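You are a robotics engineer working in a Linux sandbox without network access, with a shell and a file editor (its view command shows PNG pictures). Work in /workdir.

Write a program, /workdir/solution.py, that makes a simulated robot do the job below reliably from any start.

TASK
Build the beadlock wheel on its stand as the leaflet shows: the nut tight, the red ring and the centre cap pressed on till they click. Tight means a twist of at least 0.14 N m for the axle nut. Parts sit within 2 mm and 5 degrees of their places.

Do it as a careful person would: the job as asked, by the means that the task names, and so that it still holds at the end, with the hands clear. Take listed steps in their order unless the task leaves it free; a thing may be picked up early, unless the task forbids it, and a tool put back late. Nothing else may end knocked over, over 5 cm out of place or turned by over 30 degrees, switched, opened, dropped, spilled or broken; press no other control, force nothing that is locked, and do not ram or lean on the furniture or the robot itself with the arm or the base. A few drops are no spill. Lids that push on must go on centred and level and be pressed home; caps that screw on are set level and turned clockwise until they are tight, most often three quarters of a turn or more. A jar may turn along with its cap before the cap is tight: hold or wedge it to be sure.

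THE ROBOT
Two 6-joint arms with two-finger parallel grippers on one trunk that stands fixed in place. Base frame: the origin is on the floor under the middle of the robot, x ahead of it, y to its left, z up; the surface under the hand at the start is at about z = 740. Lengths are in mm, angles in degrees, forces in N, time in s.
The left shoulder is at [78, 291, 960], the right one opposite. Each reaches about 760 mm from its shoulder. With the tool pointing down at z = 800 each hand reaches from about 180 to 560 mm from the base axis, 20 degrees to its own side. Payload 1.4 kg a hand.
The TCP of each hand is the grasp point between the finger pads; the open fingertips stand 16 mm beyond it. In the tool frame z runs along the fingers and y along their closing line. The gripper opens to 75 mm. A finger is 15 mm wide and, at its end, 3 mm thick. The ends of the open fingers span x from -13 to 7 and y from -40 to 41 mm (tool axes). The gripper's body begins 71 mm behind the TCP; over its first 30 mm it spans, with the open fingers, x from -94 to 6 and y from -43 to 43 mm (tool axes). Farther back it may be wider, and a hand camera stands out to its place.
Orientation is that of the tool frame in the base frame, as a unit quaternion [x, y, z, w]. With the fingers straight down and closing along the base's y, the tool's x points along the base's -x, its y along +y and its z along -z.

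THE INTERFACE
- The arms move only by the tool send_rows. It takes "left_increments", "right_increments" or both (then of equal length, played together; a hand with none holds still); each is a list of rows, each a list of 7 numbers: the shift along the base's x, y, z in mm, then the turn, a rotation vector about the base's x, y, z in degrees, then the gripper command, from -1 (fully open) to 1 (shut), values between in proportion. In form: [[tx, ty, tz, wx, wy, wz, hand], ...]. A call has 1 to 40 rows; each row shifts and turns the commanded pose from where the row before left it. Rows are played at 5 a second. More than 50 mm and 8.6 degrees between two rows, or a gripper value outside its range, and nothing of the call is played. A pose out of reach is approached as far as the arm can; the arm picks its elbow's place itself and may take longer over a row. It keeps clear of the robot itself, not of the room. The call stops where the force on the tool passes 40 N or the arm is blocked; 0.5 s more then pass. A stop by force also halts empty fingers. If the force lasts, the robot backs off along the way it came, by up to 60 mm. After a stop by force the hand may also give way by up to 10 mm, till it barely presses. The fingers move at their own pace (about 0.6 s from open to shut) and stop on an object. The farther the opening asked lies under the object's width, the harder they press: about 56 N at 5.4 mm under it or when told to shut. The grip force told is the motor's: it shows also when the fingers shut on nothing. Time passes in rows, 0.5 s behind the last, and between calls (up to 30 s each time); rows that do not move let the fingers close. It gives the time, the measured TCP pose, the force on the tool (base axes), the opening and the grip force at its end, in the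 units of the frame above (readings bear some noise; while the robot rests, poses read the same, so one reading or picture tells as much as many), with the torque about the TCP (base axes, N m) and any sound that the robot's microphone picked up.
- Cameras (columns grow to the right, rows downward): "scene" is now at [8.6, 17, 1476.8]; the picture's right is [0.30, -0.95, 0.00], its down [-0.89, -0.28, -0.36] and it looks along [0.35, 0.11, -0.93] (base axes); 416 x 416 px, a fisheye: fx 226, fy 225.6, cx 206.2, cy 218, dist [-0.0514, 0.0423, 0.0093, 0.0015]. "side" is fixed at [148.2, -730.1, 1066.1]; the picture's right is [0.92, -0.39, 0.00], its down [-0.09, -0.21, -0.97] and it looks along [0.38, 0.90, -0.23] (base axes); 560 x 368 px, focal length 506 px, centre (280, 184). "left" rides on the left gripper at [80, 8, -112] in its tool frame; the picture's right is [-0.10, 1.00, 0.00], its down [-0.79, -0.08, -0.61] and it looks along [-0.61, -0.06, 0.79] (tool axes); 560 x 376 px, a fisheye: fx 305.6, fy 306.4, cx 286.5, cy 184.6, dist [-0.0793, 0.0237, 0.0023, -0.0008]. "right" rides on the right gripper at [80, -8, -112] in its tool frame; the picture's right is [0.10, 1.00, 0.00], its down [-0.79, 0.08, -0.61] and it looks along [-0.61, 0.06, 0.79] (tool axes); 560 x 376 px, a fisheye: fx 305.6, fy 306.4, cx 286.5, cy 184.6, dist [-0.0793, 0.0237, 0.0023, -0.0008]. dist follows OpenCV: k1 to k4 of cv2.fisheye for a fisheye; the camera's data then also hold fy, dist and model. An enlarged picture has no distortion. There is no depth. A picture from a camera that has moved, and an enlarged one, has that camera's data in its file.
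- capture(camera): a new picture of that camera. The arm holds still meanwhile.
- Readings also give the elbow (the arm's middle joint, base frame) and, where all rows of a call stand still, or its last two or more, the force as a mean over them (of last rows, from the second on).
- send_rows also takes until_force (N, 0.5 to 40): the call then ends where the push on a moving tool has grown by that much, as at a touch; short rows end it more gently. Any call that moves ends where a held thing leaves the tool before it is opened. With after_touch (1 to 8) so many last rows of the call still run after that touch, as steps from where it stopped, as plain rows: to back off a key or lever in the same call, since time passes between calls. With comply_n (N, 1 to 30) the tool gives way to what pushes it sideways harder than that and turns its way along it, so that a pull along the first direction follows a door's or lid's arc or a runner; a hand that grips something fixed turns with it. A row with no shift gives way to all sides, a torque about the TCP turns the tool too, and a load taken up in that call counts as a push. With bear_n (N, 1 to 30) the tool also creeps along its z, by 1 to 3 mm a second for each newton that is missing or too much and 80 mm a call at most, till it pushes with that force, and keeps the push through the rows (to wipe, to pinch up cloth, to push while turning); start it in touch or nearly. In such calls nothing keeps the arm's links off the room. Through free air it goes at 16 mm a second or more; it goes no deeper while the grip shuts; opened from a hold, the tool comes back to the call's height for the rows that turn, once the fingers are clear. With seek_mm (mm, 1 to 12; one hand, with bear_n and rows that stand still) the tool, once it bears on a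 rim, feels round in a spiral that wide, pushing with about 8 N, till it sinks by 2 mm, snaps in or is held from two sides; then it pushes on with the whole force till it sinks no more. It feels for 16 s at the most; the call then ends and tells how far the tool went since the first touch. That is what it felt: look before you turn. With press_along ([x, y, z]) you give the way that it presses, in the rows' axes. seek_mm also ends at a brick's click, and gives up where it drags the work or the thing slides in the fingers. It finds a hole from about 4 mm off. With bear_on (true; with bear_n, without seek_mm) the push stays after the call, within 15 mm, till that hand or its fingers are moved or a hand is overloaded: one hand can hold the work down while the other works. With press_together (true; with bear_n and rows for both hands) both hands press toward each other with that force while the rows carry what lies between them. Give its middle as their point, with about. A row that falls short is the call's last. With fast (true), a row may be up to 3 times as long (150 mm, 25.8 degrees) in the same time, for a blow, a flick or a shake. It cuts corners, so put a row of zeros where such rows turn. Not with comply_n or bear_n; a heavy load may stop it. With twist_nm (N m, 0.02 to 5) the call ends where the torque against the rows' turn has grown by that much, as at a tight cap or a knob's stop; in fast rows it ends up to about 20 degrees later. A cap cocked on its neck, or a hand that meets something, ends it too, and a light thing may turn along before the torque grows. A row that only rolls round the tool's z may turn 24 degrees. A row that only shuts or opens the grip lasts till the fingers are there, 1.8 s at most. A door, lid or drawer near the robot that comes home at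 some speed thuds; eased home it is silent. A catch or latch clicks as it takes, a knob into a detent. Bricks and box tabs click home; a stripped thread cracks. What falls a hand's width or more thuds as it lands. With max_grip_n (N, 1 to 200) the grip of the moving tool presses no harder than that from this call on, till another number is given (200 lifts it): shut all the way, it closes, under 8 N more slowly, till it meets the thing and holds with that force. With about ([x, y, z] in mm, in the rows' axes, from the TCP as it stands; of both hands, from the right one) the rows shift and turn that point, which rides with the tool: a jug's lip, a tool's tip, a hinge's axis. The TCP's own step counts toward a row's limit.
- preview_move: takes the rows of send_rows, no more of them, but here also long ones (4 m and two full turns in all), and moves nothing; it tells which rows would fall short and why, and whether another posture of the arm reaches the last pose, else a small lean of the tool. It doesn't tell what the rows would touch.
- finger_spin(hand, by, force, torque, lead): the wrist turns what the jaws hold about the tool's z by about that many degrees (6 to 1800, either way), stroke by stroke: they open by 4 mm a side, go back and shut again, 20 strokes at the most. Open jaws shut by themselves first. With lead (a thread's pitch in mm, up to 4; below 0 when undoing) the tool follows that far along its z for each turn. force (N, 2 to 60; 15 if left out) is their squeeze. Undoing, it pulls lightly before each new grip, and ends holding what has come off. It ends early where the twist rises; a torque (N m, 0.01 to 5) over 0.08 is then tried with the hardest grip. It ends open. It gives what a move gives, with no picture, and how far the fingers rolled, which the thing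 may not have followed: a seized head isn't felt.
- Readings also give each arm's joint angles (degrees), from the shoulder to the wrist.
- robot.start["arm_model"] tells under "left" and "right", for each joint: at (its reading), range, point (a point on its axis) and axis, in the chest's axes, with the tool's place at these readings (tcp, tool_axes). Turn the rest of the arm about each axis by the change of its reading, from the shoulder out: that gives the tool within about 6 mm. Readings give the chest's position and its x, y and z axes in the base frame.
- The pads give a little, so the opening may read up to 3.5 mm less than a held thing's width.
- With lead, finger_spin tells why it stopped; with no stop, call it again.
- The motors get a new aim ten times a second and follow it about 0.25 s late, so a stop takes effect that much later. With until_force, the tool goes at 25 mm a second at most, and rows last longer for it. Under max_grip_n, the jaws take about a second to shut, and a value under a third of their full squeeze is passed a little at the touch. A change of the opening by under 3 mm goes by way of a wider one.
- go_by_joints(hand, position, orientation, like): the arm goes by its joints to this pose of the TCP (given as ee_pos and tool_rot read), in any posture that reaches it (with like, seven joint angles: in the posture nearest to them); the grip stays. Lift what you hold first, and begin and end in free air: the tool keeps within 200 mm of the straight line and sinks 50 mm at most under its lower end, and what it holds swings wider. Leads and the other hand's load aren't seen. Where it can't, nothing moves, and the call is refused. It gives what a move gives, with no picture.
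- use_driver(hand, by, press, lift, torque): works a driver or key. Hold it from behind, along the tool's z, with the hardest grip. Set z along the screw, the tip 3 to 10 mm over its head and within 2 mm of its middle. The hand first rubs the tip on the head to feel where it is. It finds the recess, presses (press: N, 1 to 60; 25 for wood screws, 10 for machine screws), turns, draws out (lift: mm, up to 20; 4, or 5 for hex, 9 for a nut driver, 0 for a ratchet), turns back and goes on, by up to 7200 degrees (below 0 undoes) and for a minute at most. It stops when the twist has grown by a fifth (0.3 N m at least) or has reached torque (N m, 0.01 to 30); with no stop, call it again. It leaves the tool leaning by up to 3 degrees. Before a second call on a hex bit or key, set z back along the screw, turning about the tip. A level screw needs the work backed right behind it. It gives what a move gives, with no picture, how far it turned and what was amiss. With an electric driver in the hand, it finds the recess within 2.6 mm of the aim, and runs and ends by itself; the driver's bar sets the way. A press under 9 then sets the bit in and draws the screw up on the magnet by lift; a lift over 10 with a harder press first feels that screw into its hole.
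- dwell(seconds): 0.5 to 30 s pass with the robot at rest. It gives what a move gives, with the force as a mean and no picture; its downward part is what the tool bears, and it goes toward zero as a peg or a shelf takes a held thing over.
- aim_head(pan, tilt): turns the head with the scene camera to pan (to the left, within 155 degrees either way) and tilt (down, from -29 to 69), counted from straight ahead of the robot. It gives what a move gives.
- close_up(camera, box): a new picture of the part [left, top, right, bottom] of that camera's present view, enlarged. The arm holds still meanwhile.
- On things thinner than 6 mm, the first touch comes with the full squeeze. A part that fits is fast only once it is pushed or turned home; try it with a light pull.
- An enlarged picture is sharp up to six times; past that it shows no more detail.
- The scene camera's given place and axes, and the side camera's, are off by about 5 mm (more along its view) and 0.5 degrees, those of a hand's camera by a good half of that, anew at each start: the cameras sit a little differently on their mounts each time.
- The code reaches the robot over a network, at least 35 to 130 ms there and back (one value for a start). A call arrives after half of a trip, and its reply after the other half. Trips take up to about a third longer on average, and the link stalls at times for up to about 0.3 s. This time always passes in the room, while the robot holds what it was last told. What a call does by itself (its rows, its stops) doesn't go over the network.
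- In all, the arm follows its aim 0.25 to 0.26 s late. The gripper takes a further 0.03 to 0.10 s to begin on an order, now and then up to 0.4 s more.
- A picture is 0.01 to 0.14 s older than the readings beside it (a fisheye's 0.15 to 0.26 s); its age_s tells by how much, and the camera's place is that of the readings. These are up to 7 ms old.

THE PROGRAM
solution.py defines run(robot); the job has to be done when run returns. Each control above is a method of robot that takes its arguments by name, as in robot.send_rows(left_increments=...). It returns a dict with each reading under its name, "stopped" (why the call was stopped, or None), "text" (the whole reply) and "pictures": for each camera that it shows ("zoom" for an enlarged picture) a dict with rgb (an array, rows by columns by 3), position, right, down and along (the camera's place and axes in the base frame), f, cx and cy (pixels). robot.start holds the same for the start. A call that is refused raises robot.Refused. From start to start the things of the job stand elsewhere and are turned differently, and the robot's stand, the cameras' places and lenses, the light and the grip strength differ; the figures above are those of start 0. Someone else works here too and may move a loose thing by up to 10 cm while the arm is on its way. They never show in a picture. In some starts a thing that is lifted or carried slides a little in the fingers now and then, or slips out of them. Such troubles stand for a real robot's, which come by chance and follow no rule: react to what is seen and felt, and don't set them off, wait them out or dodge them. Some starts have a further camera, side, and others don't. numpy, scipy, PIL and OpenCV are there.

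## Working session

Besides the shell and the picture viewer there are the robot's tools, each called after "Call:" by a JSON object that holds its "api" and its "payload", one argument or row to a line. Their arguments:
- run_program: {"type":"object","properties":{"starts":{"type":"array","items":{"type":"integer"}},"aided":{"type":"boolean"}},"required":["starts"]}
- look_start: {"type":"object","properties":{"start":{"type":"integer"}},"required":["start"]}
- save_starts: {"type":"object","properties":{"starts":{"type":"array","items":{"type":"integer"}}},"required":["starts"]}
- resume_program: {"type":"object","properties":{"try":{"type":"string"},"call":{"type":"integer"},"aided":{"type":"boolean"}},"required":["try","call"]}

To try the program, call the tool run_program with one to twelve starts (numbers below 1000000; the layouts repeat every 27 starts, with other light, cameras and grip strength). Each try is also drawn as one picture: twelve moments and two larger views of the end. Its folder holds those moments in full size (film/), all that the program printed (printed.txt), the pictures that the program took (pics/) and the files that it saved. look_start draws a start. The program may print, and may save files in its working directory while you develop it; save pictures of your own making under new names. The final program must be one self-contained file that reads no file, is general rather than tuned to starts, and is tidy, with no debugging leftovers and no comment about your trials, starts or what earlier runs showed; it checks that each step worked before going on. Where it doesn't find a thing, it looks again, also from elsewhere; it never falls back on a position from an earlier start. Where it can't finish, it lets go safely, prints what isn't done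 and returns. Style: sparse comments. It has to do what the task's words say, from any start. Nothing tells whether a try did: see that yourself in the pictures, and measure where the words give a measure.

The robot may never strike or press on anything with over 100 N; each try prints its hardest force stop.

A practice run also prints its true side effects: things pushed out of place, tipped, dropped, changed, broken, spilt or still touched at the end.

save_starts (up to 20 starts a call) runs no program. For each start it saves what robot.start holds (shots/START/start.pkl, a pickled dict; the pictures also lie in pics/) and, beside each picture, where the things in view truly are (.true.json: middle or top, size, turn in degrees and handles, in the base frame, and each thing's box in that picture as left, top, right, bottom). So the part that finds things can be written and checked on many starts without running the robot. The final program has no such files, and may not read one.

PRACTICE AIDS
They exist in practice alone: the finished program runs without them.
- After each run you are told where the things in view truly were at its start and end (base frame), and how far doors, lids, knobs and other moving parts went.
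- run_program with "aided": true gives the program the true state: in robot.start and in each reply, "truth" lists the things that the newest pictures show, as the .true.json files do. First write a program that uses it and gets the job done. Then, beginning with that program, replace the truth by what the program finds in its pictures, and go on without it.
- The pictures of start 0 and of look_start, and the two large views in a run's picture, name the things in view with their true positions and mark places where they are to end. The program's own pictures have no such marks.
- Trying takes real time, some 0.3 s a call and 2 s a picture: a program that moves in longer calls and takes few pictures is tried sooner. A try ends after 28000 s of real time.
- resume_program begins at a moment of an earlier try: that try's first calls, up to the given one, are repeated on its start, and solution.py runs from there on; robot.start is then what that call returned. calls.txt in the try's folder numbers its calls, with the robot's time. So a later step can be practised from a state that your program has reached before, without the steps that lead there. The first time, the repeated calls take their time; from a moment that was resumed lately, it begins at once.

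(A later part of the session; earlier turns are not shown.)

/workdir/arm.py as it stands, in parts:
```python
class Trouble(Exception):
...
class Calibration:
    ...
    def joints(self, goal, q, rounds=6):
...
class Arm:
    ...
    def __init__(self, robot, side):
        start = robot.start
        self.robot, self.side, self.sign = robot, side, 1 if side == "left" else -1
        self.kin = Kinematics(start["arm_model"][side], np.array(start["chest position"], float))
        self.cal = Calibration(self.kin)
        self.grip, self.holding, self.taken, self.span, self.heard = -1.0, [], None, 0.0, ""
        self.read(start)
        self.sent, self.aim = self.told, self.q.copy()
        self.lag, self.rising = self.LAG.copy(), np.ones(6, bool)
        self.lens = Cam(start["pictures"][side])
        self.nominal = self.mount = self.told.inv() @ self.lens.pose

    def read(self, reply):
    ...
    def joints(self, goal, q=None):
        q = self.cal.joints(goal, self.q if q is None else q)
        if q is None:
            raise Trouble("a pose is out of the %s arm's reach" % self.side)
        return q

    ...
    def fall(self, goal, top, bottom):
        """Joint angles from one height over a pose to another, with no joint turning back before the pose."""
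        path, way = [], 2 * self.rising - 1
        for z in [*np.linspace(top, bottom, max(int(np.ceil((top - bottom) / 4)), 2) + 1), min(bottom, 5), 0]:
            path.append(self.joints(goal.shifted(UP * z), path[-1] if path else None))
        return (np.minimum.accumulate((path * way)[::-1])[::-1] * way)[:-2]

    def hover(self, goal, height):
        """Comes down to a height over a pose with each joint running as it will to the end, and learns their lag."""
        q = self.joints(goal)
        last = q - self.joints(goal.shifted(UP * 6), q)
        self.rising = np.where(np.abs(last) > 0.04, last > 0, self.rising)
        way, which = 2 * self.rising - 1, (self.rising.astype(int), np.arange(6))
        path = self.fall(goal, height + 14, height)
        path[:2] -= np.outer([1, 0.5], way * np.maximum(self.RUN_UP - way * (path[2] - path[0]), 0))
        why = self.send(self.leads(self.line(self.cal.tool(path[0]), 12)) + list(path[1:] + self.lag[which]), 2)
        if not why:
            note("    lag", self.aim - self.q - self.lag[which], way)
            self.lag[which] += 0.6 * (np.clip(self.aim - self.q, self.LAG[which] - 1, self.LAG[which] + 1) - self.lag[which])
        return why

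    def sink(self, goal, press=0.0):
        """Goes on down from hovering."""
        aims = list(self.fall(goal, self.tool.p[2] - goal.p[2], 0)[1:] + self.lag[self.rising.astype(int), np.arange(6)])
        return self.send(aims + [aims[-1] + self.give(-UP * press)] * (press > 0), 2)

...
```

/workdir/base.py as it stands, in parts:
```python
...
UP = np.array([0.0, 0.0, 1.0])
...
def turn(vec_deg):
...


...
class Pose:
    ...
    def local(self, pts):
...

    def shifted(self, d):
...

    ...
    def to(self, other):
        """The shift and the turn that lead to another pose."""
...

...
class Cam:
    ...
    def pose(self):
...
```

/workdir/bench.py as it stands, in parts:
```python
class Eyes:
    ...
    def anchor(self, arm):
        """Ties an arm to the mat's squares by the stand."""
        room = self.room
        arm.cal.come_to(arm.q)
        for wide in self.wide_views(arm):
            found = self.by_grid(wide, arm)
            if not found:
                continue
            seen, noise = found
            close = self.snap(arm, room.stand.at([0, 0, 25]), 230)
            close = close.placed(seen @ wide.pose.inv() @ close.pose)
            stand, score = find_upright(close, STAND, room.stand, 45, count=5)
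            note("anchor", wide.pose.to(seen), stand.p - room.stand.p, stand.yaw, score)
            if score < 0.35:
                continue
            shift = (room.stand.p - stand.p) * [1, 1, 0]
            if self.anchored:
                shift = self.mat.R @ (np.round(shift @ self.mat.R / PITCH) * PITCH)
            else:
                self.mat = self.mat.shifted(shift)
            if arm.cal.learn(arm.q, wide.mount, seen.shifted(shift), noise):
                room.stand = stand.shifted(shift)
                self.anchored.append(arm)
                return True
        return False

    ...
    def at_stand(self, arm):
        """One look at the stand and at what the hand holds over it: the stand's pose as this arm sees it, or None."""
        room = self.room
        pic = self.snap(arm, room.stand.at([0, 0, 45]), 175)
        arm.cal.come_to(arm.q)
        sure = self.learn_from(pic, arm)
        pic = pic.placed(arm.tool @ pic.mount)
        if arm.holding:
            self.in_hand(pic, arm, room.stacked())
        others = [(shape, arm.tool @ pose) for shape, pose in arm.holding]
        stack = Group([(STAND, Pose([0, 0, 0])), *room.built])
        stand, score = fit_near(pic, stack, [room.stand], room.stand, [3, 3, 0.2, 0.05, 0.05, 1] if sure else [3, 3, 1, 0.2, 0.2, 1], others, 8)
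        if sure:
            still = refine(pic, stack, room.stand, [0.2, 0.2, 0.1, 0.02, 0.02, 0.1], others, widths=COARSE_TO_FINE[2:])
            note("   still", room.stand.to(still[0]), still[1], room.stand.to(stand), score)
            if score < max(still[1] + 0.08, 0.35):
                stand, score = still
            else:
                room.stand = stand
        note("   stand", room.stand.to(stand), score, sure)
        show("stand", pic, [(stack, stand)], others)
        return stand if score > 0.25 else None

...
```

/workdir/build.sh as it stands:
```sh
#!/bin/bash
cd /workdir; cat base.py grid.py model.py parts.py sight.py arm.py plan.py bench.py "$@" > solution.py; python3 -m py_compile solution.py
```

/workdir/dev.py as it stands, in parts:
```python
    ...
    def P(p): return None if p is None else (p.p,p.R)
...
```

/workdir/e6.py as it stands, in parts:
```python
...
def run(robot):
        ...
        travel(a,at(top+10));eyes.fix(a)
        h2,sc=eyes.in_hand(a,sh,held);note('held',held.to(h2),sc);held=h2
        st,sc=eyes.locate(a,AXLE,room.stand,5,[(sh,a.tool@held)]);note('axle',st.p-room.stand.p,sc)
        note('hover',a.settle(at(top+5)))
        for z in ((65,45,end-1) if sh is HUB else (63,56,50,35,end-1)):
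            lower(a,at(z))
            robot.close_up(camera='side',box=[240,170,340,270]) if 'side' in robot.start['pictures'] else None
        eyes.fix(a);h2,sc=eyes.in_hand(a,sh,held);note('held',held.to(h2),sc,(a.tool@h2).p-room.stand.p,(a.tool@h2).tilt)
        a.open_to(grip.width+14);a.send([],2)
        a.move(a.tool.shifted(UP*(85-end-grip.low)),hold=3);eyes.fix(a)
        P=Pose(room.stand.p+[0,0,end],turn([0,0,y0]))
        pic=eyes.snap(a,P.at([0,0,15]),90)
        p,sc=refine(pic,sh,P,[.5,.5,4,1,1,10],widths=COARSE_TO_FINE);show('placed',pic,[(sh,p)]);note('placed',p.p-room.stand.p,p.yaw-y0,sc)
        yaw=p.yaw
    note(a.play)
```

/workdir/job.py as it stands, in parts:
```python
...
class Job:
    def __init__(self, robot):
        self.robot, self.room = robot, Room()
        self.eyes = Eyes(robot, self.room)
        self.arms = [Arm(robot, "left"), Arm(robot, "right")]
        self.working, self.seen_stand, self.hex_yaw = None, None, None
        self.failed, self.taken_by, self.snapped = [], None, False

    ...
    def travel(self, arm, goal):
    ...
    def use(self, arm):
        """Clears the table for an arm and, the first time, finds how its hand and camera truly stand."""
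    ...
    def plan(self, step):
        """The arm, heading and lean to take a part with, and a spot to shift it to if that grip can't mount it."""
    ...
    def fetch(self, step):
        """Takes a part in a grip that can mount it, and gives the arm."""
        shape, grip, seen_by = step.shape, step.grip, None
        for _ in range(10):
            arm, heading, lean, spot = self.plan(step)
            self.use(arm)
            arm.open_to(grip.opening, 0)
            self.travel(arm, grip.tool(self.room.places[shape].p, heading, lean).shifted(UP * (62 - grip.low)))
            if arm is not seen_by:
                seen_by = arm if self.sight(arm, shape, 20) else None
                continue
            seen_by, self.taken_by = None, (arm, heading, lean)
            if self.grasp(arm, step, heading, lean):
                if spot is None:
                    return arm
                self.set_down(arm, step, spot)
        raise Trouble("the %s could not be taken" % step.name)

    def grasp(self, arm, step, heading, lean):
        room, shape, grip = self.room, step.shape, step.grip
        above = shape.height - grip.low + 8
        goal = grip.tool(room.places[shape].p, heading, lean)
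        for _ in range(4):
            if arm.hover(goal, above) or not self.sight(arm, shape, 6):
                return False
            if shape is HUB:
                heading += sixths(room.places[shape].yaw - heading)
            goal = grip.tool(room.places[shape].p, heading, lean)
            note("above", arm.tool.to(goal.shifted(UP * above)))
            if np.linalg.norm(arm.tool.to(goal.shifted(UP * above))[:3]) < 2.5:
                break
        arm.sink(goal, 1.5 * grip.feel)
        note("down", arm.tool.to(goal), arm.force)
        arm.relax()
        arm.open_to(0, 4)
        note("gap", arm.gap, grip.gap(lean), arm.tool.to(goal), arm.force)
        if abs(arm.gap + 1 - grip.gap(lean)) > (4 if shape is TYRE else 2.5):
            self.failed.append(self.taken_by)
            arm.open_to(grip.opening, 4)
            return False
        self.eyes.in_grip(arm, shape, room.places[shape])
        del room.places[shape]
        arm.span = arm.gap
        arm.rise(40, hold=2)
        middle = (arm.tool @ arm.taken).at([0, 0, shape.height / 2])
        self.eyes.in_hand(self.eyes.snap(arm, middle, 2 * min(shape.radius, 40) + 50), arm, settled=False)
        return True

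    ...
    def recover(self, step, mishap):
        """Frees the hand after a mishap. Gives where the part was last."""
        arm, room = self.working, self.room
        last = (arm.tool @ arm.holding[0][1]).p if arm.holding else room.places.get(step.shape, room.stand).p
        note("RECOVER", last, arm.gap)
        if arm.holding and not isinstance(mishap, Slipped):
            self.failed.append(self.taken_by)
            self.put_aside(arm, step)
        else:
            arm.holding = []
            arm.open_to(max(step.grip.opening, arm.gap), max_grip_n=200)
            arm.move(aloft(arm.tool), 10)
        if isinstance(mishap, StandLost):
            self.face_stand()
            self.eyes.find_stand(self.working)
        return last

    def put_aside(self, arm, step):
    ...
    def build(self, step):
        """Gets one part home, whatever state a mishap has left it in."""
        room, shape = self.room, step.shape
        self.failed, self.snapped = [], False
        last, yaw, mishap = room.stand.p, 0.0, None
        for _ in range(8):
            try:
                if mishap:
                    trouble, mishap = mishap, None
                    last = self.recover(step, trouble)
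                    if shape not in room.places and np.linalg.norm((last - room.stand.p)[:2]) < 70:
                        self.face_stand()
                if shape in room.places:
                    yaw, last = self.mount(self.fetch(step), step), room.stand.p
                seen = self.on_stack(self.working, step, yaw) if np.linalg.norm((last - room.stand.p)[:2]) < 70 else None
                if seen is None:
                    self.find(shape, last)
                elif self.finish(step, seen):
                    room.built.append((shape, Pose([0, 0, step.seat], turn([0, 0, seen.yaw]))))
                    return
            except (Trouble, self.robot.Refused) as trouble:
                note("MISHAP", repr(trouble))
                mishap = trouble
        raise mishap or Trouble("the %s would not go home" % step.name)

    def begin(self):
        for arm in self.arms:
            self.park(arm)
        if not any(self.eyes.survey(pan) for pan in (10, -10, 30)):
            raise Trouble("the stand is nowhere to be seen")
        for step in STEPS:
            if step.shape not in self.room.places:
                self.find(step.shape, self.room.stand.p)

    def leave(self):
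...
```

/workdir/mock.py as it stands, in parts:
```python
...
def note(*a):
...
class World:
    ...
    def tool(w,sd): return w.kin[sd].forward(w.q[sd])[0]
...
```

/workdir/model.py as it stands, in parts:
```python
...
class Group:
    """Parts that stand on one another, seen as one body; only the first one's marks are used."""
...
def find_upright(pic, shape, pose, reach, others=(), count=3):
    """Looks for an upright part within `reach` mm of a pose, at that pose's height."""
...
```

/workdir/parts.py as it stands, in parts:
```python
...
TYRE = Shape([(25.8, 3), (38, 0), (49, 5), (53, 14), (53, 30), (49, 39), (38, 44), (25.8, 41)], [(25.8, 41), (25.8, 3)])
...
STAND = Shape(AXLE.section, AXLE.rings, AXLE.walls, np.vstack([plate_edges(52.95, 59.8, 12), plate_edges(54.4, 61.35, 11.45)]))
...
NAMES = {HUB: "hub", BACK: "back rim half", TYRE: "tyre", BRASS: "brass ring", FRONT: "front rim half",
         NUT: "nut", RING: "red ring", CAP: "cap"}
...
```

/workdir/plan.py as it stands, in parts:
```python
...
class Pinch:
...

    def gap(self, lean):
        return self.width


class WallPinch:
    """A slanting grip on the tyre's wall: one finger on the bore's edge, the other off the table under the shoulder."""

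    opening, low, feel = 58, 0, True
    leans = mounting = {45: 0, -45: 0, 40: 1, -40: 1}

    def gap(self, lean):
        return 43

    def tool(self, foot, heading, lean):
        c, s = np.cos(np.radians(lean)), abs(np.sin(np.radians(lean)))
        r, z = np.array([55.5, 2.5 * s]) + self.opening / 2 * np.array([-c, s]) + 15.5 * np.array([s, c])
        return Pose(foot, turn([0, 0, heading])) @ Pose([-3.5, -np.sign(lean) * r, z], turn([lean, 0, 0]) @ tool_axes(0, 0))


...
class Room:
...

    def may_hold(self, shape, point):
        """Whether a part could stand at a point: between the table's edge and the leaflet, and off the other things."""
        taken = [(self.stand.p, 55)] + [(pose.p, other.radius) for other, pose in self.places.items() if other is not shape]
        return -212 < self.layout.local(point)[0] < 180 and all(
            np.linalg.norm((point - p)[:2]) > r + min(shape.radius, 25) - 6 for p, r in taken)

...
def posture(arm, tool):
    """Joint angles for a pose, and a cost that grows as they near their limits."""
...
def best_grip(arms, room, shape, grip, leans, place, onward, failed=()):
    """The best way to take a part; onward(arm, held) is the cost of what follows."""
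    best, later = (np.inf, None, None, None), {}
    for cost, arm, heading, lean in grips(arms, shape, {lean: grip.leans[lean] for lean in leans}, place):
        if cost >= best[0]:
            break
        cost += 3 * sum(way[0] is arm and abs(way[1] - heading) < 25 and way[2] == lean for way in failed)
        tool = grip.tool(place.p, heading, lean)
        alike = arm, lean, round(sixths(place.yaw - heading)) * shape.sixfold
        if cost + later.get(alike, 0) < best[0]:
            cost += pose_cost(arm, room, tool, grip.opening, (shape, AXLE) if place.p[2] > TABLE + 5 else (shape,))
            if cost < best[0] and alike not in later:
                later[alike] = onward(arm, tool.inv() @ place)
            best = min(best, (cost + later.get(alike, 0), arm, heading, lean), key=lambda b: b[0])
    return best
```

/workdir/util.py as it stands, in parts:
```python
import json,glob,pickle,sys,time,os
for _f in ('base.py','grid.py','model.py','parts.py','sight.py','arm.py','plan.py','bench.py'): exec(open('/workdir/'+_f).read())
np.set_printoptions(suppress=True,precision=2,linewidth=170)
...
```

```bash
cd /workdir; cat mock.py; cat t31.py; cat model.py | sed -n 1,265p
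```

```text
"""Offline stand-in: ideal arms, ideal eyes, crude parts. Checks logic, reach and clearance. usage: mock.py mode layouts..."""
from util import *
from devdata import LAY
import traceback
exec(open('job.py').read())
V=os.environ.get('V')
def note(*a):
    if V or a[0] in('MISHAP',): print('     ',*[round(float(x),2) if isinstance(x,(float,np.floating)) else x for x in a])
import util;util.note=note
class timed:
    def __new__(c,r): return r
    report=staticmethod(lambda:'')
Arm.LAG=Arm.LAG*0;Arm.STIFFNESS=Arm.STIFFNESS*300
ST={s.shape:s for s in STEPS}
class World:
    class Refused(Exception): pass
    def __init__(w,s,mode,rng):
        w.start=pickle.load(open(f'shots/{s}/start.pkl','rb'));w.parts={};w.rng=rng;w.mode=mode
        off=rng.normal(0,6,3)*[1,1,0]
        for k,(x,y,a) in LAY[s].items():
            P=Pose(np.array([x,y,TABLE])+off,turn([0,0,a+90*(k=='STAND')]))
            if k=='STAND': w.stand=P
            else: w.parts[globals()[k]]=P
        w.on=[];w.held={};w.kin={};w.q={};w.cmd={};w.gap={};w.rows=0;w.calls=0;w.pics=0;w.heard=None;w.snapped=set();w.nut=67.5;w.worst={};w.moved=set()
        for sd in('left','right'):
            w.kin[sd]=Kinematics(w.start['arm_model'][sd],np.array(w.start['chest position']));w.q[sd]=np.array(w.start[sd+'_joint angles'])[[0,1,3,4,5,6]];w.gap[sd]=75.
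            w.cmd[sd]=Pose(w.start[sd+'_ee_pos'],Rot.from_quat(w.start[sd+'_tool_rot']).as_matrix())
    def tool(w,sd): return w.kin[sd].forward(w.q[sd])[0]
    def reply(w,stopped=None):
        r=dict(stopped=stopped,time=w.rows/5+w.calls*.6,text='')
        for sd in w.q:
            T=w.tool(sd);tw=0.06+max(0,61.4-w.nut)*.6*(w.held.get(sd,(0,))[0] is NUT)
            r.update({sd+'_ee_pos':T.p.tolist(),sd+'_tool_rot':Rot.from_matrix(T.R).as_quat().tolist(),sd+'_finger_gap':w.gap[sd],sd+'_contact_force':[0,0,0],sd+'_torque':[0,0,tw],sd+'_joint angles':np.insert(w.q[sd],2,0).tolist()})
        if w.heard: r['heard']=w.heard;w.heard=None
        return r
    def go_by_joints(w,hand,**k): w.cmd[hand]=w.tool(hand);return w.reply()
    def drop(w,sd,scatter=0):
        sh,_=w.held.pop(sd);P=w.parts[sh];L=w.stand.local(P.p)
        if np.hypot(*L[:2])<3 and L[2]<ST[sh].mouth+(30 if scatter else 0):
            z=w.nut if sh is NUT else ST[sh].seat
            if 'stuck' in w.mode and sh not in w.moved and sh is not NUT and sh is not HUB: z=ST[sh].seat+4 if ST[sh].push is not None else ST[sh].mouth;w.moved.add(sh);w.snapped.discard(sh)
            w.parts[sh]=Pose(w.stand.at([0,0,z]),turn([0,0,P.yaw]))
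            if sh not in w.on: w.on.append(sh)
        else:
            if not scatter and L[2]>3: print('   LET FALL',NAMES[sh],L)
            w.parts[sh]=Pose([*P.p[:2],TABLE],turn([0,0,P.yaw]))
            if scatter: w.shove(sh,scatter)
            if sh in w.on: w.on.remove(sh)
    def shove(w,sh,d):
        P=w.parts[sh]
        for i in range(500):
            a=w.rng.uniform(0,360);p=P.p+turn([0,0,a])@[d*w.rng.uniform(.7,1)+i*.3,0,0];L=w.stand.local(p)
            if -200<L[0]<135 and np.abs(L[:2]).max()>62+sh.radius+10 and all(np.linalg.norm((p-o.p)[:2])>k.radius+sh.radius+20 for k,o in w.parts.items() if k is not sh): break
        w.parts[sh]=Pose(p,turn([0,0,a]))
    def send_rows(w,fast=False,max_grip_n=None,**k):
        (key,rows),=k.items();sd=key.split('_')[0];w.calls+=1;assert 0<len(rows)<=40
        for r in rows:
            w.rows+=1;r=np.array(r);m=3 if fast else 1
            if np.linalg.norm(r[:3])>50*m or np.linalg.norm(r[3:6])>8.6*m or abs(r[6])>1: raise w.Refused('row %s'%r)
            w.cmd[sd]=w.cmd[sd].plus(r[:6]);q=w.kin[sd].inverse(w.cmd[sd],w.q[sd])
            if q is None: print('   SHORT',sd,w.cmd[sd].p,w.q[sd])
            else: w.q[sd]=q
            T=w.tool(sd);want=(1-r[6])*37.6
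            if sd in w.held:
                sh,rel=w.held[sd];P=T@rel
                if sh is NUT and sh in w.on: w.nut+=((P.yaw-w.parts[sh].yaw+180)%360-180)/360;P=Pose(w.stand.at([0,0,w.nut]),P.R)
                w.parts[sh]=P;L=w.stand.local(P.p)
                if sh in(RING,CAP) and np.hypot(*L[:2])<2 and L[2]<ST[sh].seat+3 and sh not in w.snapped and 'stuck' not in w.mode: w.snapped.add(sh);w.heard='snap'
                if want>w.gap[sd]+1: w.drop(sd)
                elif 'slip' in w.mode and L[2]>30 and sh not in w.on and w.rng.random()<.004: w.drop(sd,25);w.gap[sd]=0;return w.reply('the held thing left the tool')
            if sd not in w.held:
                for sh,P in w.parts.items():
                    L=P.local(T.p);wd=ST[sh].grip.gap(0)-1;pad=P.local(T.at([0,0,13]))
                    if want<wd<w.gap[sd] and (sh not in w.on or sh is w.on[-1]) and (np.hypot(*pad[:2])<16 and pad[2]<sh.height+6 if sh is not TYRE else 25<np.hypot(*L[:2])<60 and L[2]<45): w.held[sd]=(sh,T.inv()@P);want=wd;break
                    if sh in w.on and np.hypot(*pad[:2])<16 and pad[2]<sh.height+8 and ST[sh].push is not None and abs(w.gap[sd]-ST[sh].push)<1:
                        w.parts[sh]=Pose(w.stand.at([0,0,ST[sh].seat]),P.R)
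                        if sh in(RING,CAP) and sh not in w.snapped: w.snapped.add(sh);w.heard='snap'
                    if 'move' in w.mode and sh not in w.moved and sh not in w.on and np.linalg.norm(L[:2])<60 and L[2]>100 and sh is w.target: w.moved.add(sh);w.shove(sh,100)
                w.gap[sd]=want
            f,b=(T.at(p) for p in hand_points(w.gap[sd]));b=b[:-3];hp=np.vstack([f,b]);ds={'plate':off_plate(hp).min(),'table':b[:,2].min()-TABLE,'stand':np.max(np.abs(w.stand.local(hp))-[55,62,12],axis=1).min()}
            for sh,P in [*w.parts.items(),(AXLE,w.stand)]:
                pts=b if (sh is w.target or sh in w.on or sh is AXLE) else hp
                if sd in w.held and sh is not w.held[sd][0] and sh not in w.on and sh is not AXLE: k,H=w.held[sd][0],w.parts[w.held[sd][0]];pts=np.vstack([pts,H.at(circle(k.radius,0,gap=15)[:,:3])])
                ds[NAMES.get(sh,'axle')]=np.maximum(np.hypot(*(pts-P.p).T[:2])-sh.radius,pts[:,2]-P.p[2]-sh.height).min()
            o='left' if sd=='right' else 'right';ds['other']=np.linalg.norm(T.p-w.tool(o).p)-170
            for k,d in ds.items():
                if d<4: key=(NAMES.get(w.target),k);w.worst[key]=round(min(w.worst.get(key,99),d))
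        return w.reply()
class FakeEyes(Eyes):
    def survey(e,pan):
        w=e.robot;e.room.layout=e.room.stand=e.mat=w.stand
        e.room.places={k:Pose(P.p+w.rng.normal(0,3,3)*[1,1,0],P.R) for k,P in w.parts.items() if not('miss' in w.mode and w.rng.random()<.3)};return True
    def snap(e,*a): e.robot.pics+=1
    def fit_fingers(e,arm): return True
    def anchor(e,arm): e.anchored.append(arm);return True
    def fix(e,arm): e.robot.pics+=1
    def locate(e,arm,shape,pose,reach): P=e.robot.parts[shape];e.robot.pics+=1;return P if np.linalg.norm(P.p-pose.p)<reach+3 else None
    def look_round(e,arm,shape,point): P=e.robot.parts[shape];e.robot.pics+=1;return P if np.linalg.norm(P.p-point)<105 and shape not in e.robot.on else None
    def in_grip(e,arm,shape,pose): arm.taken=arm.tool.inv()@e.robot.parts[shape];arm.holding=[(shape,arm.taken)]
    def in_hand(e,*a,**k): return 1
    def at_stand(e,arm): e.robot.pics+=1;return e.robot.stand
Eyes=FakeEyes
def on_stack(job,arm,step,yaw=0):
    w=job.robot;job.look(arm)
    if step.shape not in w.on: return None
    if step.shape is HUB: job.hex_yaw=w.parts[HUB].yaw
    return w.stand.inv()@w.parts[step.shape]
Job.on_stack=on_stack;Job.nut_height=lambda job,*a:job.robot.nut
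_b=Job.build
def build(job,step): job.robot.target=step.shape;return _b(job,step)
Job.build=build
if __name__=='__main__':
    for s in map(int,sys.argv[2:]):
        w=World(s%27,sys.argv[1],np.random.default_rng(s));w.target=None;t=time.time()
        try: run(w)
        except Exception: traceback.print_exc()
        print(s,len(w.on),'nut %.2f'%w.nut,len(w.snapped),'rows',w.rows,'calls',w.calls,'pics',w.pics,w.worst,'%.0fs'%(time.time()-t),flush=True)
from util import *
from devdata import LAY
exec(open('job.py').read())
class R: pass
def note(*a): pass
def setup(s,upto):
    r=R();r.start=pickle.load(open(f'shots/{s}/start.pkl','rb'))
    job=Job(r);room=job.room;job.hex_yaw=17
    for k,(x,y,a) in LAY[s].items():
        if k=='STAND': room.layout=room.stand=Pose([x,y,TABLE],turn([0,0,a+90]))
        else: room.places[globals()[k]]=Pose([x,y,TABLE],turn([0,0,a]))
    for st in STEPS[:upto]: del room.places[st.shape];room.built.append((st.shape,Pose([0,0,st.seat])))
    return job,room
if __name__=='__main__':
    job,room=setup(5,7);st=STEPS[7];P=room.places[CAP];print(P.p,room.stand.p,room.stand.local(P.p))
    for arm in job.arms:
        print(arm.side,np.linalg.norm((P.p-arm.kin.pts[0])[:2]))
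        for lean in (20,30,40,50):
            print(lean,[(round(posture(arm,st.grip.tool(P.p,arm.bearing(P.p)+d,lean))[1],1),round(room.clearance(st.grip.tool(P.p,arm.bearing(P.p)+d,lean),36,(CAP,)))) for d in range(-45,46,15)])
    for s in (0,5,8):
        job,room=setup(s,5);st=STEPS[5];foot=room.stand.at([0,0,61])
        for arm in job.arms:
            print(s,arm.side,np.linalg.norm((foot-arm.kin.pts[0])[:2]))
            for lean in (10,20,30,40): print('  ',lean,np.array([posture(arm,st.grip.tool(foot,arm.bearing(foot)+d,lean))[1] for d in range(-100,101,20)]).round(1),np.array([pose_cost(arm,room,st.grip.tool(foot,arm.bearing(foot)+d,lean),30,(AXLE,)) for d in range(-100,101,20)]).round(1))


def circle(r, z, centre=(0, 0), gap=1.2):
    a = np.linspace(0, 2 * np.pi, int(np.clip(2 * np.pi * r / gap, 20, 110)), endpoint=False)
    return np.c_[centre[0] + r * np.cos(a), centre[1] + r * np.sin(a), np.full(len(a), z), -np.sin(a), np.cos(a), 0 * a]


def segment(a, b, gap=1.0):
    a, b = np.array(a, float), np.array(b, float)
    n = max(2, int(np.linalg.norm(b - a) / gap))
    t = (np.arange(n) + 0.5) / n
    return np.c_[a + np.outer(t, b - a), np.tile(unit(b - a), (n, 1))]


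def hex_corners(flats, z):
    a = np.radians(np.arange(6) * 60)
    return np.c_[flats / np.sqrt(3) * np.cos(a), flats / np.sqrt(3) * np.sin(a), np.full(6, z)]


def hexagon(flats, z, gap=0.6):
    c = hex_corners(flats, z)
    return np.vstack([segment(c[i - 1], c[i], gap) for i in range(6)])


def six_holes(pitch_r, r, z, phase):
    return np.vstack([circle(r, z, pitch_r * np.array([np.cos(a), np.sin(a)])) for a in np.radians(np.arange(6) * 60 + phase)])


class Shape:
    """A turned part: its section (r, z), the circles and walls that show as edges, and edges that turn with it."""

    def __init__(self, section, rings, walls=(), marks=None, sixfold=False, hex_above=None):
        self.section = np.array(section, float)
        self.radius, self.height = self.section.max(0)
        self.rings, self.walls, self.sixfold, self.hex_above = rings, walls, sixfold, hex_above
        self.marks = np.zeros((0, 6)) if marks is None else marks
        self.solid = np.zeros((int(self.height * 5) + 8, int(self.radius * 5) + 8), np.uint8)
        cv2.fillPoly(self.solid, [np.round((self.section + [0, 0.6]) * 5 * 16).astype(np.int32)], 1, shift=4)
        self.solid = cv2.erode(self.solid, np.ones((3, 3), np.uint8)).astype(bool)

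    def inside(self, pts):
        r, z = np.hypot(pts[..., 0], pts[..., 1]), pts[..., 2]
        if self.hex_above is not None:
            x, y = np.abs(pts[..., 0]), np.abs(pts[..., 1])
            r = np.where((z > self.hex_above) & (r > 5), np.maximum(y, 0.866 * x + 0.5 * y), r)
        i = np.clip(z * 5 + 3.5, 0, self.solid.shape[0] - 1).astype(int)
        return self.solid[i, np.minimum(r * 5 + 0.5, self.solid.shape[1] - 1).astype(int)]

    def hides(self, pose, pts, eye):
        a, e = pose.local(pts), pose.local(eye)
        d = e - a
        d /= np.linalg.norm(d, axis=1, keepdims=True)
        mid = np.array([0, 0, self.height / 2]) - a
        along = (mid * d).sum(1)
        span = self.radius ** 2 + self.height ** 2 / 4 - (mid * mid).sum(1) + along ** 2
        near = np.nonzero(span > 0)[0]
        half = np.sqrt(span[near])
        lo, hi = np.maximum(along[near] - half, 0.4), np.maximum(along[near] + half, 0.4)
        t = lo[:, None] + (hi - lo)[:, None] * np.linspace(0, 1, 70) ** 1.5
        out = np.zeros(len(a), bool)
        out[near] = self.inside(a[near, None] + t[..., None] * d[near, None]).any(1)
        return out

    def edges(self, pose, eye, marks=True):
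        out = [circle(r, z) for r, z in self.rings]
        e = pose.local(eye)
        for (r0, z0), (r1, z1) in self.walls:
            reach = r0 + (r1 - r0) / (z1 - z0) * (e[2] - z0)
            if abs(reach) < np.hypot(e[0], e[1]):
                for side in (-1, 1):
                    a = np.arctan2(e[1], e[0]) + side * np.arccos(reach / np.hypot(e[0], e[1]))
                    out.append(segment([r0 * np.cos(a), r0 * np.sin(a), z0], [r1 * np.cos(a), r1 * np.sin(a), z1], 0.8))
        out = np.vstack(out + [self.marks] * marks)
        return pose.at(out[:, :3]), out[:, 3:] @ pose.R.T


class Group:
    """Parts that stand on one another, seen as one body; only the first one's marks are used."""

    def __init__(self, members):
        self.members, self.height, self.sixfold, self.marks = members, 100, False, members[0][0].marks

    def edges(self, pose, eye, marks=True):
        found = [shape.edges(pose @ at, eye, i == 0) for i, (shape, at) in enumerate(self.members)]
        return tuple(np.vstack(column) for column in zip(*found))

    def hides(self, pose, pts, eye):
        return np.any([shape.hides(pose @ at, pts, eye) for shape, at in self.members], axis=0)


class Picture(Cam):
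    """A picture with its colour gradients."""

    def __init__(self, pic):
        super().__init__(pic)
        g = cv2.GaussianBlur(np.log(self.rgb.astype(np.float32) + 12), (0, 0), 0.9)
        self.gx, self.gy = cv2.Sobel(g, -1, 1, 0, scale=1 / 8), cv2.Sobel(g, -1, 0, 1, scale=1 / 8)
        self.hand = None

    def sample(self, image, uv):
        uv = uv.astype(np.float32)
        return cv2.remap(image, uv[..., 0], uv[..., 1], cv2.INTER_LINEAR, borderMode=cv2.BORDER_REPLICATE)

    def mark_fingers(self, mount, gap):
        mask, cam = np.zeros(self.rgb.shape[:2], np.uint8), self.placed(mount)
        for side in (-1, 1):
            corners = [[(x, side * (gap / 2 + y), z) for x in xs for y in (0, t)] for z, *xs, t in FINGER]
            for a, b in zip(corners, corners[1:]):
                cv2.fillConvexPoly(mask, cv2.convexHull(cam.pixels(a + b).round().astype(np.int32)), 1)
        self.hand = mount.inv(), gap, cv2.dilate(mask, np.ones((7, 7), np.uint8))

    def behind_fingers(self, pts, uv):
        if self.hand is None or not len(pts):
            return np.zeros(len(pts), bool)
        tool, gap, mask = self.hand
        aside = np.abs((self.pose @ tool).local(pts)[:, 1])
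        return (mask[uv[:, 1].astype(int), uv[:, 0].astype(int)] > 0) & ((aside > gap / 2 - 0.6) | (gap < 12))

    def within(self, uv, margin=3):
        return ((uv > margin) & (uv < np.array(self.rgb.shape[1::-1]) - 1 - margin)).all(-1)

    def in_view(self, pts):
        uv = self.pixels(pts)
        ok = self.within(uv) & ((pts - self.p) @ self.R[:, 2] > 5)
        ok[ok] = ~self.behind_fingers(pts[ok], uv[ok])
        return uv, ok

    def shows(self, shape, pose):
        return self.in_view(shape.edges(pose, self.p)[0])[1].mean() > 0.7

    def colour(self, pts):
        uv, ok = self.in_view(pts)
        return np.median(np.log(self.sample(self.rgb, uv[ok, None])[:, 0] + 6.0), 0) if ok.mean() > 0.3 else None

    def visible(self, shape, pose, others=(), marks=True):
        pts, dirs = shape.edges(pose, self.p, marks)
        uv, ok = self.in_view(pts)
        for body, where in [(shape, pose), *others]:
            ok[ok] = ~body.hides(where, pts[ok], self.p)
        t = self.pixels(pts[ok] + 0.05 * dirs[ok]) - uv[ok]
        t /= np.linalg.norm(t, axis=1, keepdims=True) + 1e-12
        return pts[ok], uv[ok], np.c_[-t[:, 1], t[:, 0]]

    def crossings(self, uv, normal, span):
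        """The four best edges met along each normal: their offsets in pixels and their clearness."""
        s = np.arange(-span, span + 0.1, 0.5)
        at = uv[:, None] + s[:, None] * normal[:, None]
        gx, gy = self.sample(self.gx, at), self.sample(self.gy, at)
        nx, ny = normal[:, 0, None, None], normal[:, 1, None, None]
        m = np.linalg.norm(gx * nx + gy * ny, axis=2)
        aside = np.linalg.norm(gy * nx - gx * ny, axis=2)
        a, b, c = m[:, :-2], m[:, 1:-1], m[:, 2:]
        clear = np.maximum(b - 2 * aside[:, 1:-1], 0) * ((b > a) & (b >= c))
        clear = clear ** 2 / (clear ** 2 + 0.03 ** 2) * (0.7 + 0.3 * np.tanh(b / 0.15))
        offset = s[1:-1] + 0.25 * (a - c) / np.minimum(a - 2 * b + c, -1e-6) * (clear > 0)
        top = np.argsort(-clear * (1 - 0.5 * np.abs(s[1:-1]) / span), axis=1)[:, :4]
        return np.take_along_axis(offset, top, 1), np.take_along_axis(clear, top, 1)

    def edge_maps(self):
        """Twelve maps at half size, one for each way that an edge may run."""
        if not hasattr(self, "maps"):
            xx, yy, xy = ((a * b).sum(2) for a, b in ((self.gx, self.gx), (self.gy, self.gy), (self.gx, self.gy)))
            xx, yy, xy = (cv2.GaussianBlur(v, (0, 0), 0.8) for v in (xx, yy, xy))
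            power = np.hypot(xx - yy, 2 * xy)
            ang = 0.5 * np.arctan2(2 * xy, xx - yy)
            clear = power / (power + 0.03 ** 2) * (0.7 + 0.3 * np.tanh(np.sqrt(power) / 0.15))
            self.maps = []
            for k in range(12):
                m = (clear * np.exp(6 * (np.cos(2 * (ang - k * np.pi / 12)) - 1))).astype(np.float32)
                m = cv2.resize(cv2.GaussianBlur(m, (0, 0), 1.0), None, fx=0.5, fy=0.5, interpolation=cv2.INTER_AREA)
                self.maps.append(m - 0.7 * cv2.blur(m, (21, 21)))
        return self.maps

    def slides(self, uv, normal, reach, count=3):
        """The shifts in pixels, at most `reach`, that lay an outline best on the picture's edges, with their merits."""
        n = int(min(reach / 2, 140)) + 1
        maps = [np.pad(m, n) for m in self.edge_maps()]
        total = np.zeros((2 * n + 1, 2 * n + 1), np.float32)
        ways = np.round(np.arctan2(normal[:, 1], normal[:, 0]) / np.pi * 12).astype(int) % 12
        for (u, v), k in zip(np.round((uv - 0.5) / 2).astype(int), ways):
            total += maps[k][v:v + 2 * n + 1, u:u + 2 * n + 1]
        g = np.arange(-n, n + 1)
        total[np.hypot(*np.meshgrid(g, g)) > n] = -1e9
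        v, u = np.nonzero((total == cv2.dilate(total, np.ones((5, 5), np.uint8))) & (total > -1e8))
        order = np.argsort(-total[v, u])[:count]
        return [(2.0 * np.array([u[i] - n, v[i] - n]), total[v[i], u[i]] / len(uv)) for i in order]


COARSE_TO_FINE = ((5, 4, 3), (3, 2.2, 1.6), (1.4, 1.0, 0.8, 0.8))


def refine(pic, shape, pose, doubt, others=(), marks=True, prior=None, frame=np.eye(3), widths=COARSE_TO_FINE[1:]):
    """Fits a pose to the edges; `doubt` is the freedom in mm and degrees about `frame`. Gives the pose and a score."""
    prior = prior or pose
    middle = [0, 0, shape.height / 2]
    scale = np.maximum(np.array(doubt, float), 1e-4)
    axes = np.kron(np.eye(2), frame) * scale
    score = 0.0
    for stage in widths:
        pts, uv, normal = pic.visible(shape, pose, others, marks)
        if len(pts) < 20:
            return pose, 0.0
        offset, clear = pic.crossings(uv, normal, 3 * stage[0])
        centre = pose.at(middle)
        move = np.stack([((pic.pixels(pts + 0.05 * e) - uv) * normal).sum(1) / 0.05 for e in np.eye(3)], 1)
        J = np.c_[move, np.radians(np.cross(pts - centre, move))] @ axes
        away = np.linalg.solve(axes, np.r_[centre - prior.at(middle), turn_of(pose.R @ prior.R.T)])
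        x = np.zeros(6)
        for width in np.repeat(stage, 3):
            res = offset - (J @ x)[:, None]
            like = clear * np.exp(-0.5 * (res / width) ** 2)
            w = like / (like.sum(1, keepdims=True) + 0.25) / (width ** 2 * 6)
            x += np.linalg.solve((J.T * w.sum(1)) @ J + np.eye(6), J.T @ (w * res).sum(1) - away - x)
        step = axes @ x
        pose = pose.turned(step[3:], centre).shifted(step[:3])
        score = (clear * np.exp(-0.5 * (offset - (J @ x)[:, None]) ** 2)).max(1).mean()
    return pose, float(score)


def best_yaw(pic, shape, pose, others=(), angles=np.arange(0, 60, 3)):
    """Turns a part about its axis till its hexagon and holes lie on edges."""
    only = copy.copy(shape)
    only.rings, only.walls = [], []
    best = (-1, pose)
    for a in angles:
        trial = pose @ Pose([0, 0, 0], turn([0, 0, a]))
        _, uv, normal = pic.visible(only, trial, others)
        if len(uv) > 10:
            offset, clear = pic.crossings(uv, normal, 5)
            best = max(best, ((clear * np.exp(-0.5 * (offset / 1.5) ** 2)).max(1).mean(), trial), key=lambda b: b[0])
    return best[1]


def find_upright(pic, shape, pose, reach, others=(), count=3):
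    """Looks for an upright part within `reach` mm of a pose, at that pose's height."""
    best = (pose, 0.0)
    for first in (True, False):
        middle = pose.at([0, 0, shape.height / 2])
        px = pic.f[0] / np.linalg.norm(middle - pic.p)
        _, uv, normal = pic.visible(shape, pose, others, marks=not shape.sixfold)
        if len(uv) < 20:
            return best
        for shift, _ in pic.slides(uv, normal, reach * px, count):
            trial = pose.shifted(pic.on_plane(pic.pixels(middle) + shift, middle[2]) - middle)
            if shape.sixfold:
                trial = best_yaw(pic, shape, refine(pic, shape, trial, [5, 5, 0, 0, 0, 0], others, marks=False)[0], others)
            trial, score = refine(pic, shape, trial, [5, 5, 0, 0, 0, 10 * (len(shape.marks) > 0)], others)
            best = max(best, (trial, score), key=lambda b: b[1])
        if np.linalg.norm(best[0].p - pose.p) < 4:
            break
        pose, reach, count = best[0], 5, 2
    return best


def fit_near(pic, shape, poses, prior, doubt, others=(), reach=0.0, frame=np.eye(3)):
    """The best fit from several first guesses, each slid across the view by up to `reach` mm."""
    starts = []
    for pose in poses:
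        _, uv, normal = pic.visible(shape, pose, others)
        px = pic.f[0] / np.linalg.norm(pose.at([0, 0, shape.height / 2]) - pic.p)
        if len(uv) > 20:
            starts += [(merit, pose.shifted(pic.R @ np.r_[shift / px, 0])) for shift, merit in pic.slides(uv, normal, reach * px, 2)]
    starts = [poses[0]] + [pose for _, pose in sorted(starts, key=lambda start: -start[0])[:1 + (len(poses) > 1) * 3]]
    fits = [refine(pic, shape, pose, doubt, others, prior=prior, frame=frame, widths=COARSE_TO_FINE) for pose in starts]
    return max(fits, key=lambda fit: fit[1])
```

```bash
cd /workdir; python3 - <<'E'
import re
s=open('arm.py').read()
s=s.replace('''        self.lag, self.rising = self.LAG.copy(), np.ones(6, bool)
''','''        self.lag, self.rising, self.slope = self.LAG.copy(), np.ones(6, bool), UP
''')
s=s.replace('''            path.append(self.joints(goal.shifted(UP * z), path[-1] if path else None))
''','''            path.append(self.joints(goal.shifted(self.slope * z), path[-1] if path else None))
''')
s=s.replace('''    def hover(self, goal, height):
        """Comes down to a height over a pose with each joint running as it will to the end, and learns their lag."""
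        q = self.joints(goal)
        last = q - self.joints(goal.shifted(UP * 6), q)
''','''    def hover(self, goal, height, slope=UP):
        """Comes down to a height over a pose with each joint running as it will to the end, and learns their lag."""
        q, self.slope = self.joints(goal), slope
        last = q - self.joints(goal.shifted(slope * 6), q)
''')
s=s.replace('''    def sink(self, goal, press=0.0):''','''    def astray(self, goal, height):
        """How far the tool is from where it should hover over a pose."""
        return np.linalg.norm(self.cal.tool(self.fall(goal, height + 14, height)[-1]).p - self.tool.p)

    def sink(self, goal, press=0.0):''')
open('arm.py','w').write(s)

s=open('plan.py').read()
s=s.replace('''    def gap(self, lean):
        return self.width

''','''    def slope(self, tool):
        return UP

''')
s=s.replace('''    opening, low, feel = 58, 0, True
''','''    width, opening, low, feel = 43, 58, 0, True
''')
s=s.replace('''    def gap(self, lean):
        return 43

''','''    def slope(self, tool):
        return UP - 0.6 * tool.R[:, 2] * [1, 1, 0]

''')
s=s.replace('''    def may_hold(self''','''    def stack(self):
        return Group([(STAND, Pose([0, 0, 0])), *self.built])

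    def may_hold(self''')
open('plan.py','w').write(s)

s=open('bench.py').read()
s=s.replace("find_upright(close, STAND, room.stand, 45, count=5)","find_upright(close, room.stack(), room.stand, 45, count=5)")
s=s.replace("        stack = Group([(STAND, Pose([0, 0, 0])), *room.built])\n","        stack = room.stack()\n")
open('bench.py','w').write(s)

s=open('job.py').read()
s=s.replace('''            if arm.hover(goal, above) or not''','''            if arm.hover(goal, above, grip.slope(goal)) or not''')
s=s.replace('''            note("above", arm.tool.to(goal.shifted(UP * above)))
            if np.linalg.norm(arm.tool.to(goal.shifted(UP * above))[:3]) < 2.5:''','''            note("above", arm.tool.to(goal.shifted(arm.slope * above)), arm.astray(goal, above))
            if arm.astray(goal, above) < 2.5:''')
s=s.replace("grip.gap(lean)","grip.width")
s=s.replace('''            self.travel(arm, grip.tool(self.room.places[shape].p, heading, lean).shifted(UP * (62 - grip.low)))
''','''            goal = grip.tool(self.room.places[shape].p, heading, lean)
            self.travel(arm, goal.shifted(grip.slope(goal) * (62 - grip.low)))
''')
s=s.replace('''            raise Trouble("the stand is nowhere to be seen")
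''','''            raise Trouble("the stand is nowhere to be seen")
        for arm in sorted(self.arms, key=lambda arm: np.linalg.norm(arm.kin.pts[0] - self.room.stand.p)):
            with contextlib.suppress(Trouble):
                self.use(arm)
''')
open('job.py','w').write(s)
s=open('mock.py').read()
s=s.replace("ST[sh].grip.gap(0)","ST[sh].grip.width")
s=s.replace("    w.parts[sh]=Pose(p,turn([0,0,a]))","    w.parts[sh]=Pose(p,turn([0,0,a]));note('MISHAP' if 'tell' in w.mode else 'shove',NAMES[sh],P.p,p,w.stand.local(p))")
open('mock.py','w').write(s)
E
head -12 base.py; cat util.py | head -30
```

```text
import copy
import itertools

import numpy as np
import cv2
from scipy.spatial.transform import Rotation as Rot

UP = np.array([0.0, 0.0, 1.0])
TABLE = 740.0


def unit(v):
import json,glob,pickle,sys,time,os
for _f in ('base.py','grid.py','model.py','parts.py','sight.py','arm.py','plan.py','bench.py'): exec(open('/workdir/'+_f).read())
np.set_printoptions(suppress=True,precision=2,linewidth=170)
def note(*a): print(*[round(float(x),2) if isinstance(x,(float,np.floating)) else x for x in a])
def show(*a,**k): pass
def loadp(path):
    path=path.replace('.png','')
    d=json.load(open(path+'.json'));d['rgb']=cv2.imread(path+'.png')[:,:,::-1].copy()
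    return Picture(d)
def save(n,*ims,cols=None):
    cols=cols or len(ims)
    h=max(i.shape[0] for i in ims);w=max(i.shape[1] for i in ims)
    M=np.zeros(((len(ims)+cols-1)//cols*h,cols*w,3),np.uint8)
    for k,i in enumerate(ims):
        if i.ndim==2:i=np.dstack([i]*3)
        M[k//cols*h:k//cols*h+i.shape[0],k%cols*w:k%cols*w+i.shape[1]]=np.clip(i,0,255)
    cv2.imwrite(f'/workdir/v/{n}.png',M[:,:,::-1])
def overlay(pic,items,size=560,gamma=0.6,half=None,others=(),centre=None,label=''):
    uv=np.vstack([pic.visible(s,p,others)[1] for s,p in items])
    c=(uv.max(0)+uv.min(0))/2 if centre is None else centre;h=half or (uv.max(0)-uv.min(0)).max()/2+12
    k=size/(2*h);M=np.array([[k,0,size/2-k*c[0]],[0,k,size/2-k*c[1]]])
    im=cv2.warpAffine(pic.rgb,M,(size,size),flags=cv2.INTER_CUBIC)
    im=(255*(im/255.)**gamma).astype(np.uint8)
    for q in uv@M[:,:2].T+M[:,2]: cv2.circle(im,(int(q[0]*16),int(q[1]*16)),10,(0,255,0),-1,cv2.LINE_AA,4)
    cv2.putText(im,label,(3,12),0,.42,(255,0,255),1)
    return im
PARTS={v:k for k,v in NAMES.items()}
from lay2 import truth
TNAMES={'HUB':'hexagon hub','BACK':'back rim half','TYRE':'crawler tyre','BRASS':'brass weight ring','FRONT':'front rim half','NUT':'axle nut','RING':'beadlock ring','CAP':'centre cap','STAND':'wheel stand'}
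def tpose(s,n):
```

```bash
cd /workdir; python3 - <<'E'
s=open('base.py').read()
s=s.replace("import copy\n","import contextlib\nimport copy\n")
open('base.py','w').write(s)
s=open('job.py').read()
s=s.replace('''            goal = grip.tool(self.room.places[shape].p, heading, lean)
            self.travel(arm, goal.shifted(grip.slope(goal) * (62 - grip.low)))
''','''            self.travel(arm, grip.tool(self.room.places[shape].p, heading, lean).shifted(UP * (62 - grip.low)))
''')
s=s.replace('''            arm, heading, lean, spot = self.plan(step)
            self.use(arm)
''','''            arm, heading, lean, spot = self.plan(step)
            self.taken_by = arm, heading, lean
            self.use(arm)
''')
s=s.replace("seen_by, self.taken_by = None, (arm, heading, lean)","seen_by = None")
s=s.replace('''        if arm.holding and not isinstance(mishap, Slipped):
            self.failed.append(self.taken_by)
            self.put_aside(arm, step)
''','''        if self.taken_by and not isinstance(mishap, Slipped):
            self.failed.append(self.taken_by)
        if arm.holding and not isinstance(mishap, Slipped):
            self.put_aside(arm, step)
''')
s=s.replace("self.failed, self.snapped = [], False","self.failed, self.taken_by, self.snapped = [], None, False")
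open('job.py','w').write(s)
s=open('plan.py').read()
s=s.replace('''            if cost < best[0] and alike not in later:
''','''            if cost < best[0] and shape is TYRE and posture(arm, tool.shifted(70 * grip.slope(tool)))[0] is None:
                continue
            if cost < best[0] and alike not in later:
''')
open('plan.py','w').write(s)
E
./build.sh dev.py job.py
(python3 mock.py move,slip,miss,tell 1 11 20 > v/a.txt 2>&1 &) ; timeout 570 python3 mock.py move,slip,miss,tell 23 24 25 > v/b.txt 2>&1; uniq v/a.txt v/a2.txt; cat v/a2.txt; uniq v/b.txt
```

```text
      MISHAP hub [379.07  65.93 740.  ] [463.03  49.87 740.  ] [-20.49  92.56   0.  ]
      MISHAP back rim half [474.07 167.93 740.  ] [414.23 130.22 740.  ] [-111.81  114.87    0.  ]
      MISHAP tyre [593.07  45.93 740.  ] [515.41  72.03 740.  ] [  0.87 145.27   0.  ]
      MISHAP brass ring [238.07  13.93 740.  ] [303.57  78.98 740.  ] [-153.84    0.38    0.  ]
      MISHAP front rim half [ 303.07 -130.07  740.  ] [ 227.01 -161.33  740.  ] [ -38.05 -223.67    0.  ]
      MISHAP nut [ 496.07 -110.07  740.  ] [ 440.43 -163.87  740.  ] [114.66 -74.56   0.  ]
      MISHAP red ring [ 358.07 -224.07  740.  ] [ 296.13 -260.69  740.  ] [  81.08 -245.06    0.  ]
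      MISHAP red ring [ 296.13 -260.69  740.  ] [ 284.19 -247.29  740.  ] [  63.18 -244.03    0.  ]
      MISHAP Slipped('a part slipped out of the right hand')
      MISHAP cap [257.07 -73.07 740.  ] [174.47 -40.02 740.  ] [-160.97 -175.05    0.  ]
      MISHAP Trouble('neither arm can take the cap')
Not done: cap (neither arm can take the cap).
1 7 nut 61.00 1 rows 1869 calls 306 pics 123 {} 318s
      MISHAP hub [212.32  10.31 740.  ] [146.49 -55.29 740.  ] [-174.12 -303.65    0.  ]
      MISHAP Trouble('the hub is nowhere to be seen')
Not done: hub, back rim half, tyre, brass ring, front rim half, nut, red ring, cap (the hub is nowhere to be seen).
23 0 nut 67.50 0 rows 732 calls 128 pics 202 {} 15s
      MISHAP hub [593.1  172.06 740.  ] [581.91  97.23 740.  ] [108.81 -69.83   0.  ]
      MISHAP back rim half [351.1  200.06 740.  ] [278.23 225.19 740.  ] [-194.87   58.13    0.  ]
      MISHAP tyre [548.1  352.06 740.  ] [501.55 294.84 740.  ] [ 28.45 127.78   0.  ]
      MISHAP brass ring [317.1   93.06 740.  ] [278.85 165.93 740.  ] [-194.25   -1.13    0.  ]
      MISHAP front rim half [555.1   34.06 740.  ] [579.06 117.28 740.  ] [105.95 -49.78   0.  ]
      MISHAP nut [610.1  242.06 740.  ] [516.66 274.51 740.  ] [ 43.55 107.45   0.  ]
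      MISHAP red ring [562.1  -72.94 740.  ] [469.76 -53.84 740.  ] [  -3.35 -220.9     0.  ]
      MISHAP cap [421.1   17.06 740.  ] [401.65 -52.94 740.  ] [ -71.46 -220.      0.  ]
      MISHAP Slipped('a part slipped out of the left hand')
Not done: cap (the cap would not go home).
24 8 nut 61.00 2 rows 2330 calls 385 pics 138 {} 65s
      MISHAP hub [580.12 131.97 740.  ] [518.   175.14 740.  ] [-123.95  224.19    0.  ]
      MISHAP back rim half [ 559.12 -120.03  740.  ] [ 502.39 -176.15  740.  ] [113.41 -35.25   0.  ]
      MISHAP tyre [528.12  48.97 740.  ] [508.83 118.07 740.  ] [-90.08 177.35   0.  ]
      MISHAP brass ring [ 252.12 -196.03  740.  ] [ 179.69 -154.02  740.  ] [-130.42 -247.78    0.  ]
      MISHAP Trouble('neither arm can take the brass ring')
Not done: brass ring, front rim half, nut, red ring, cap (neither arm can take the brass ring).
25 3 nut 67.50 0 rows 662 calls 113 pics 61 {} 249s
```

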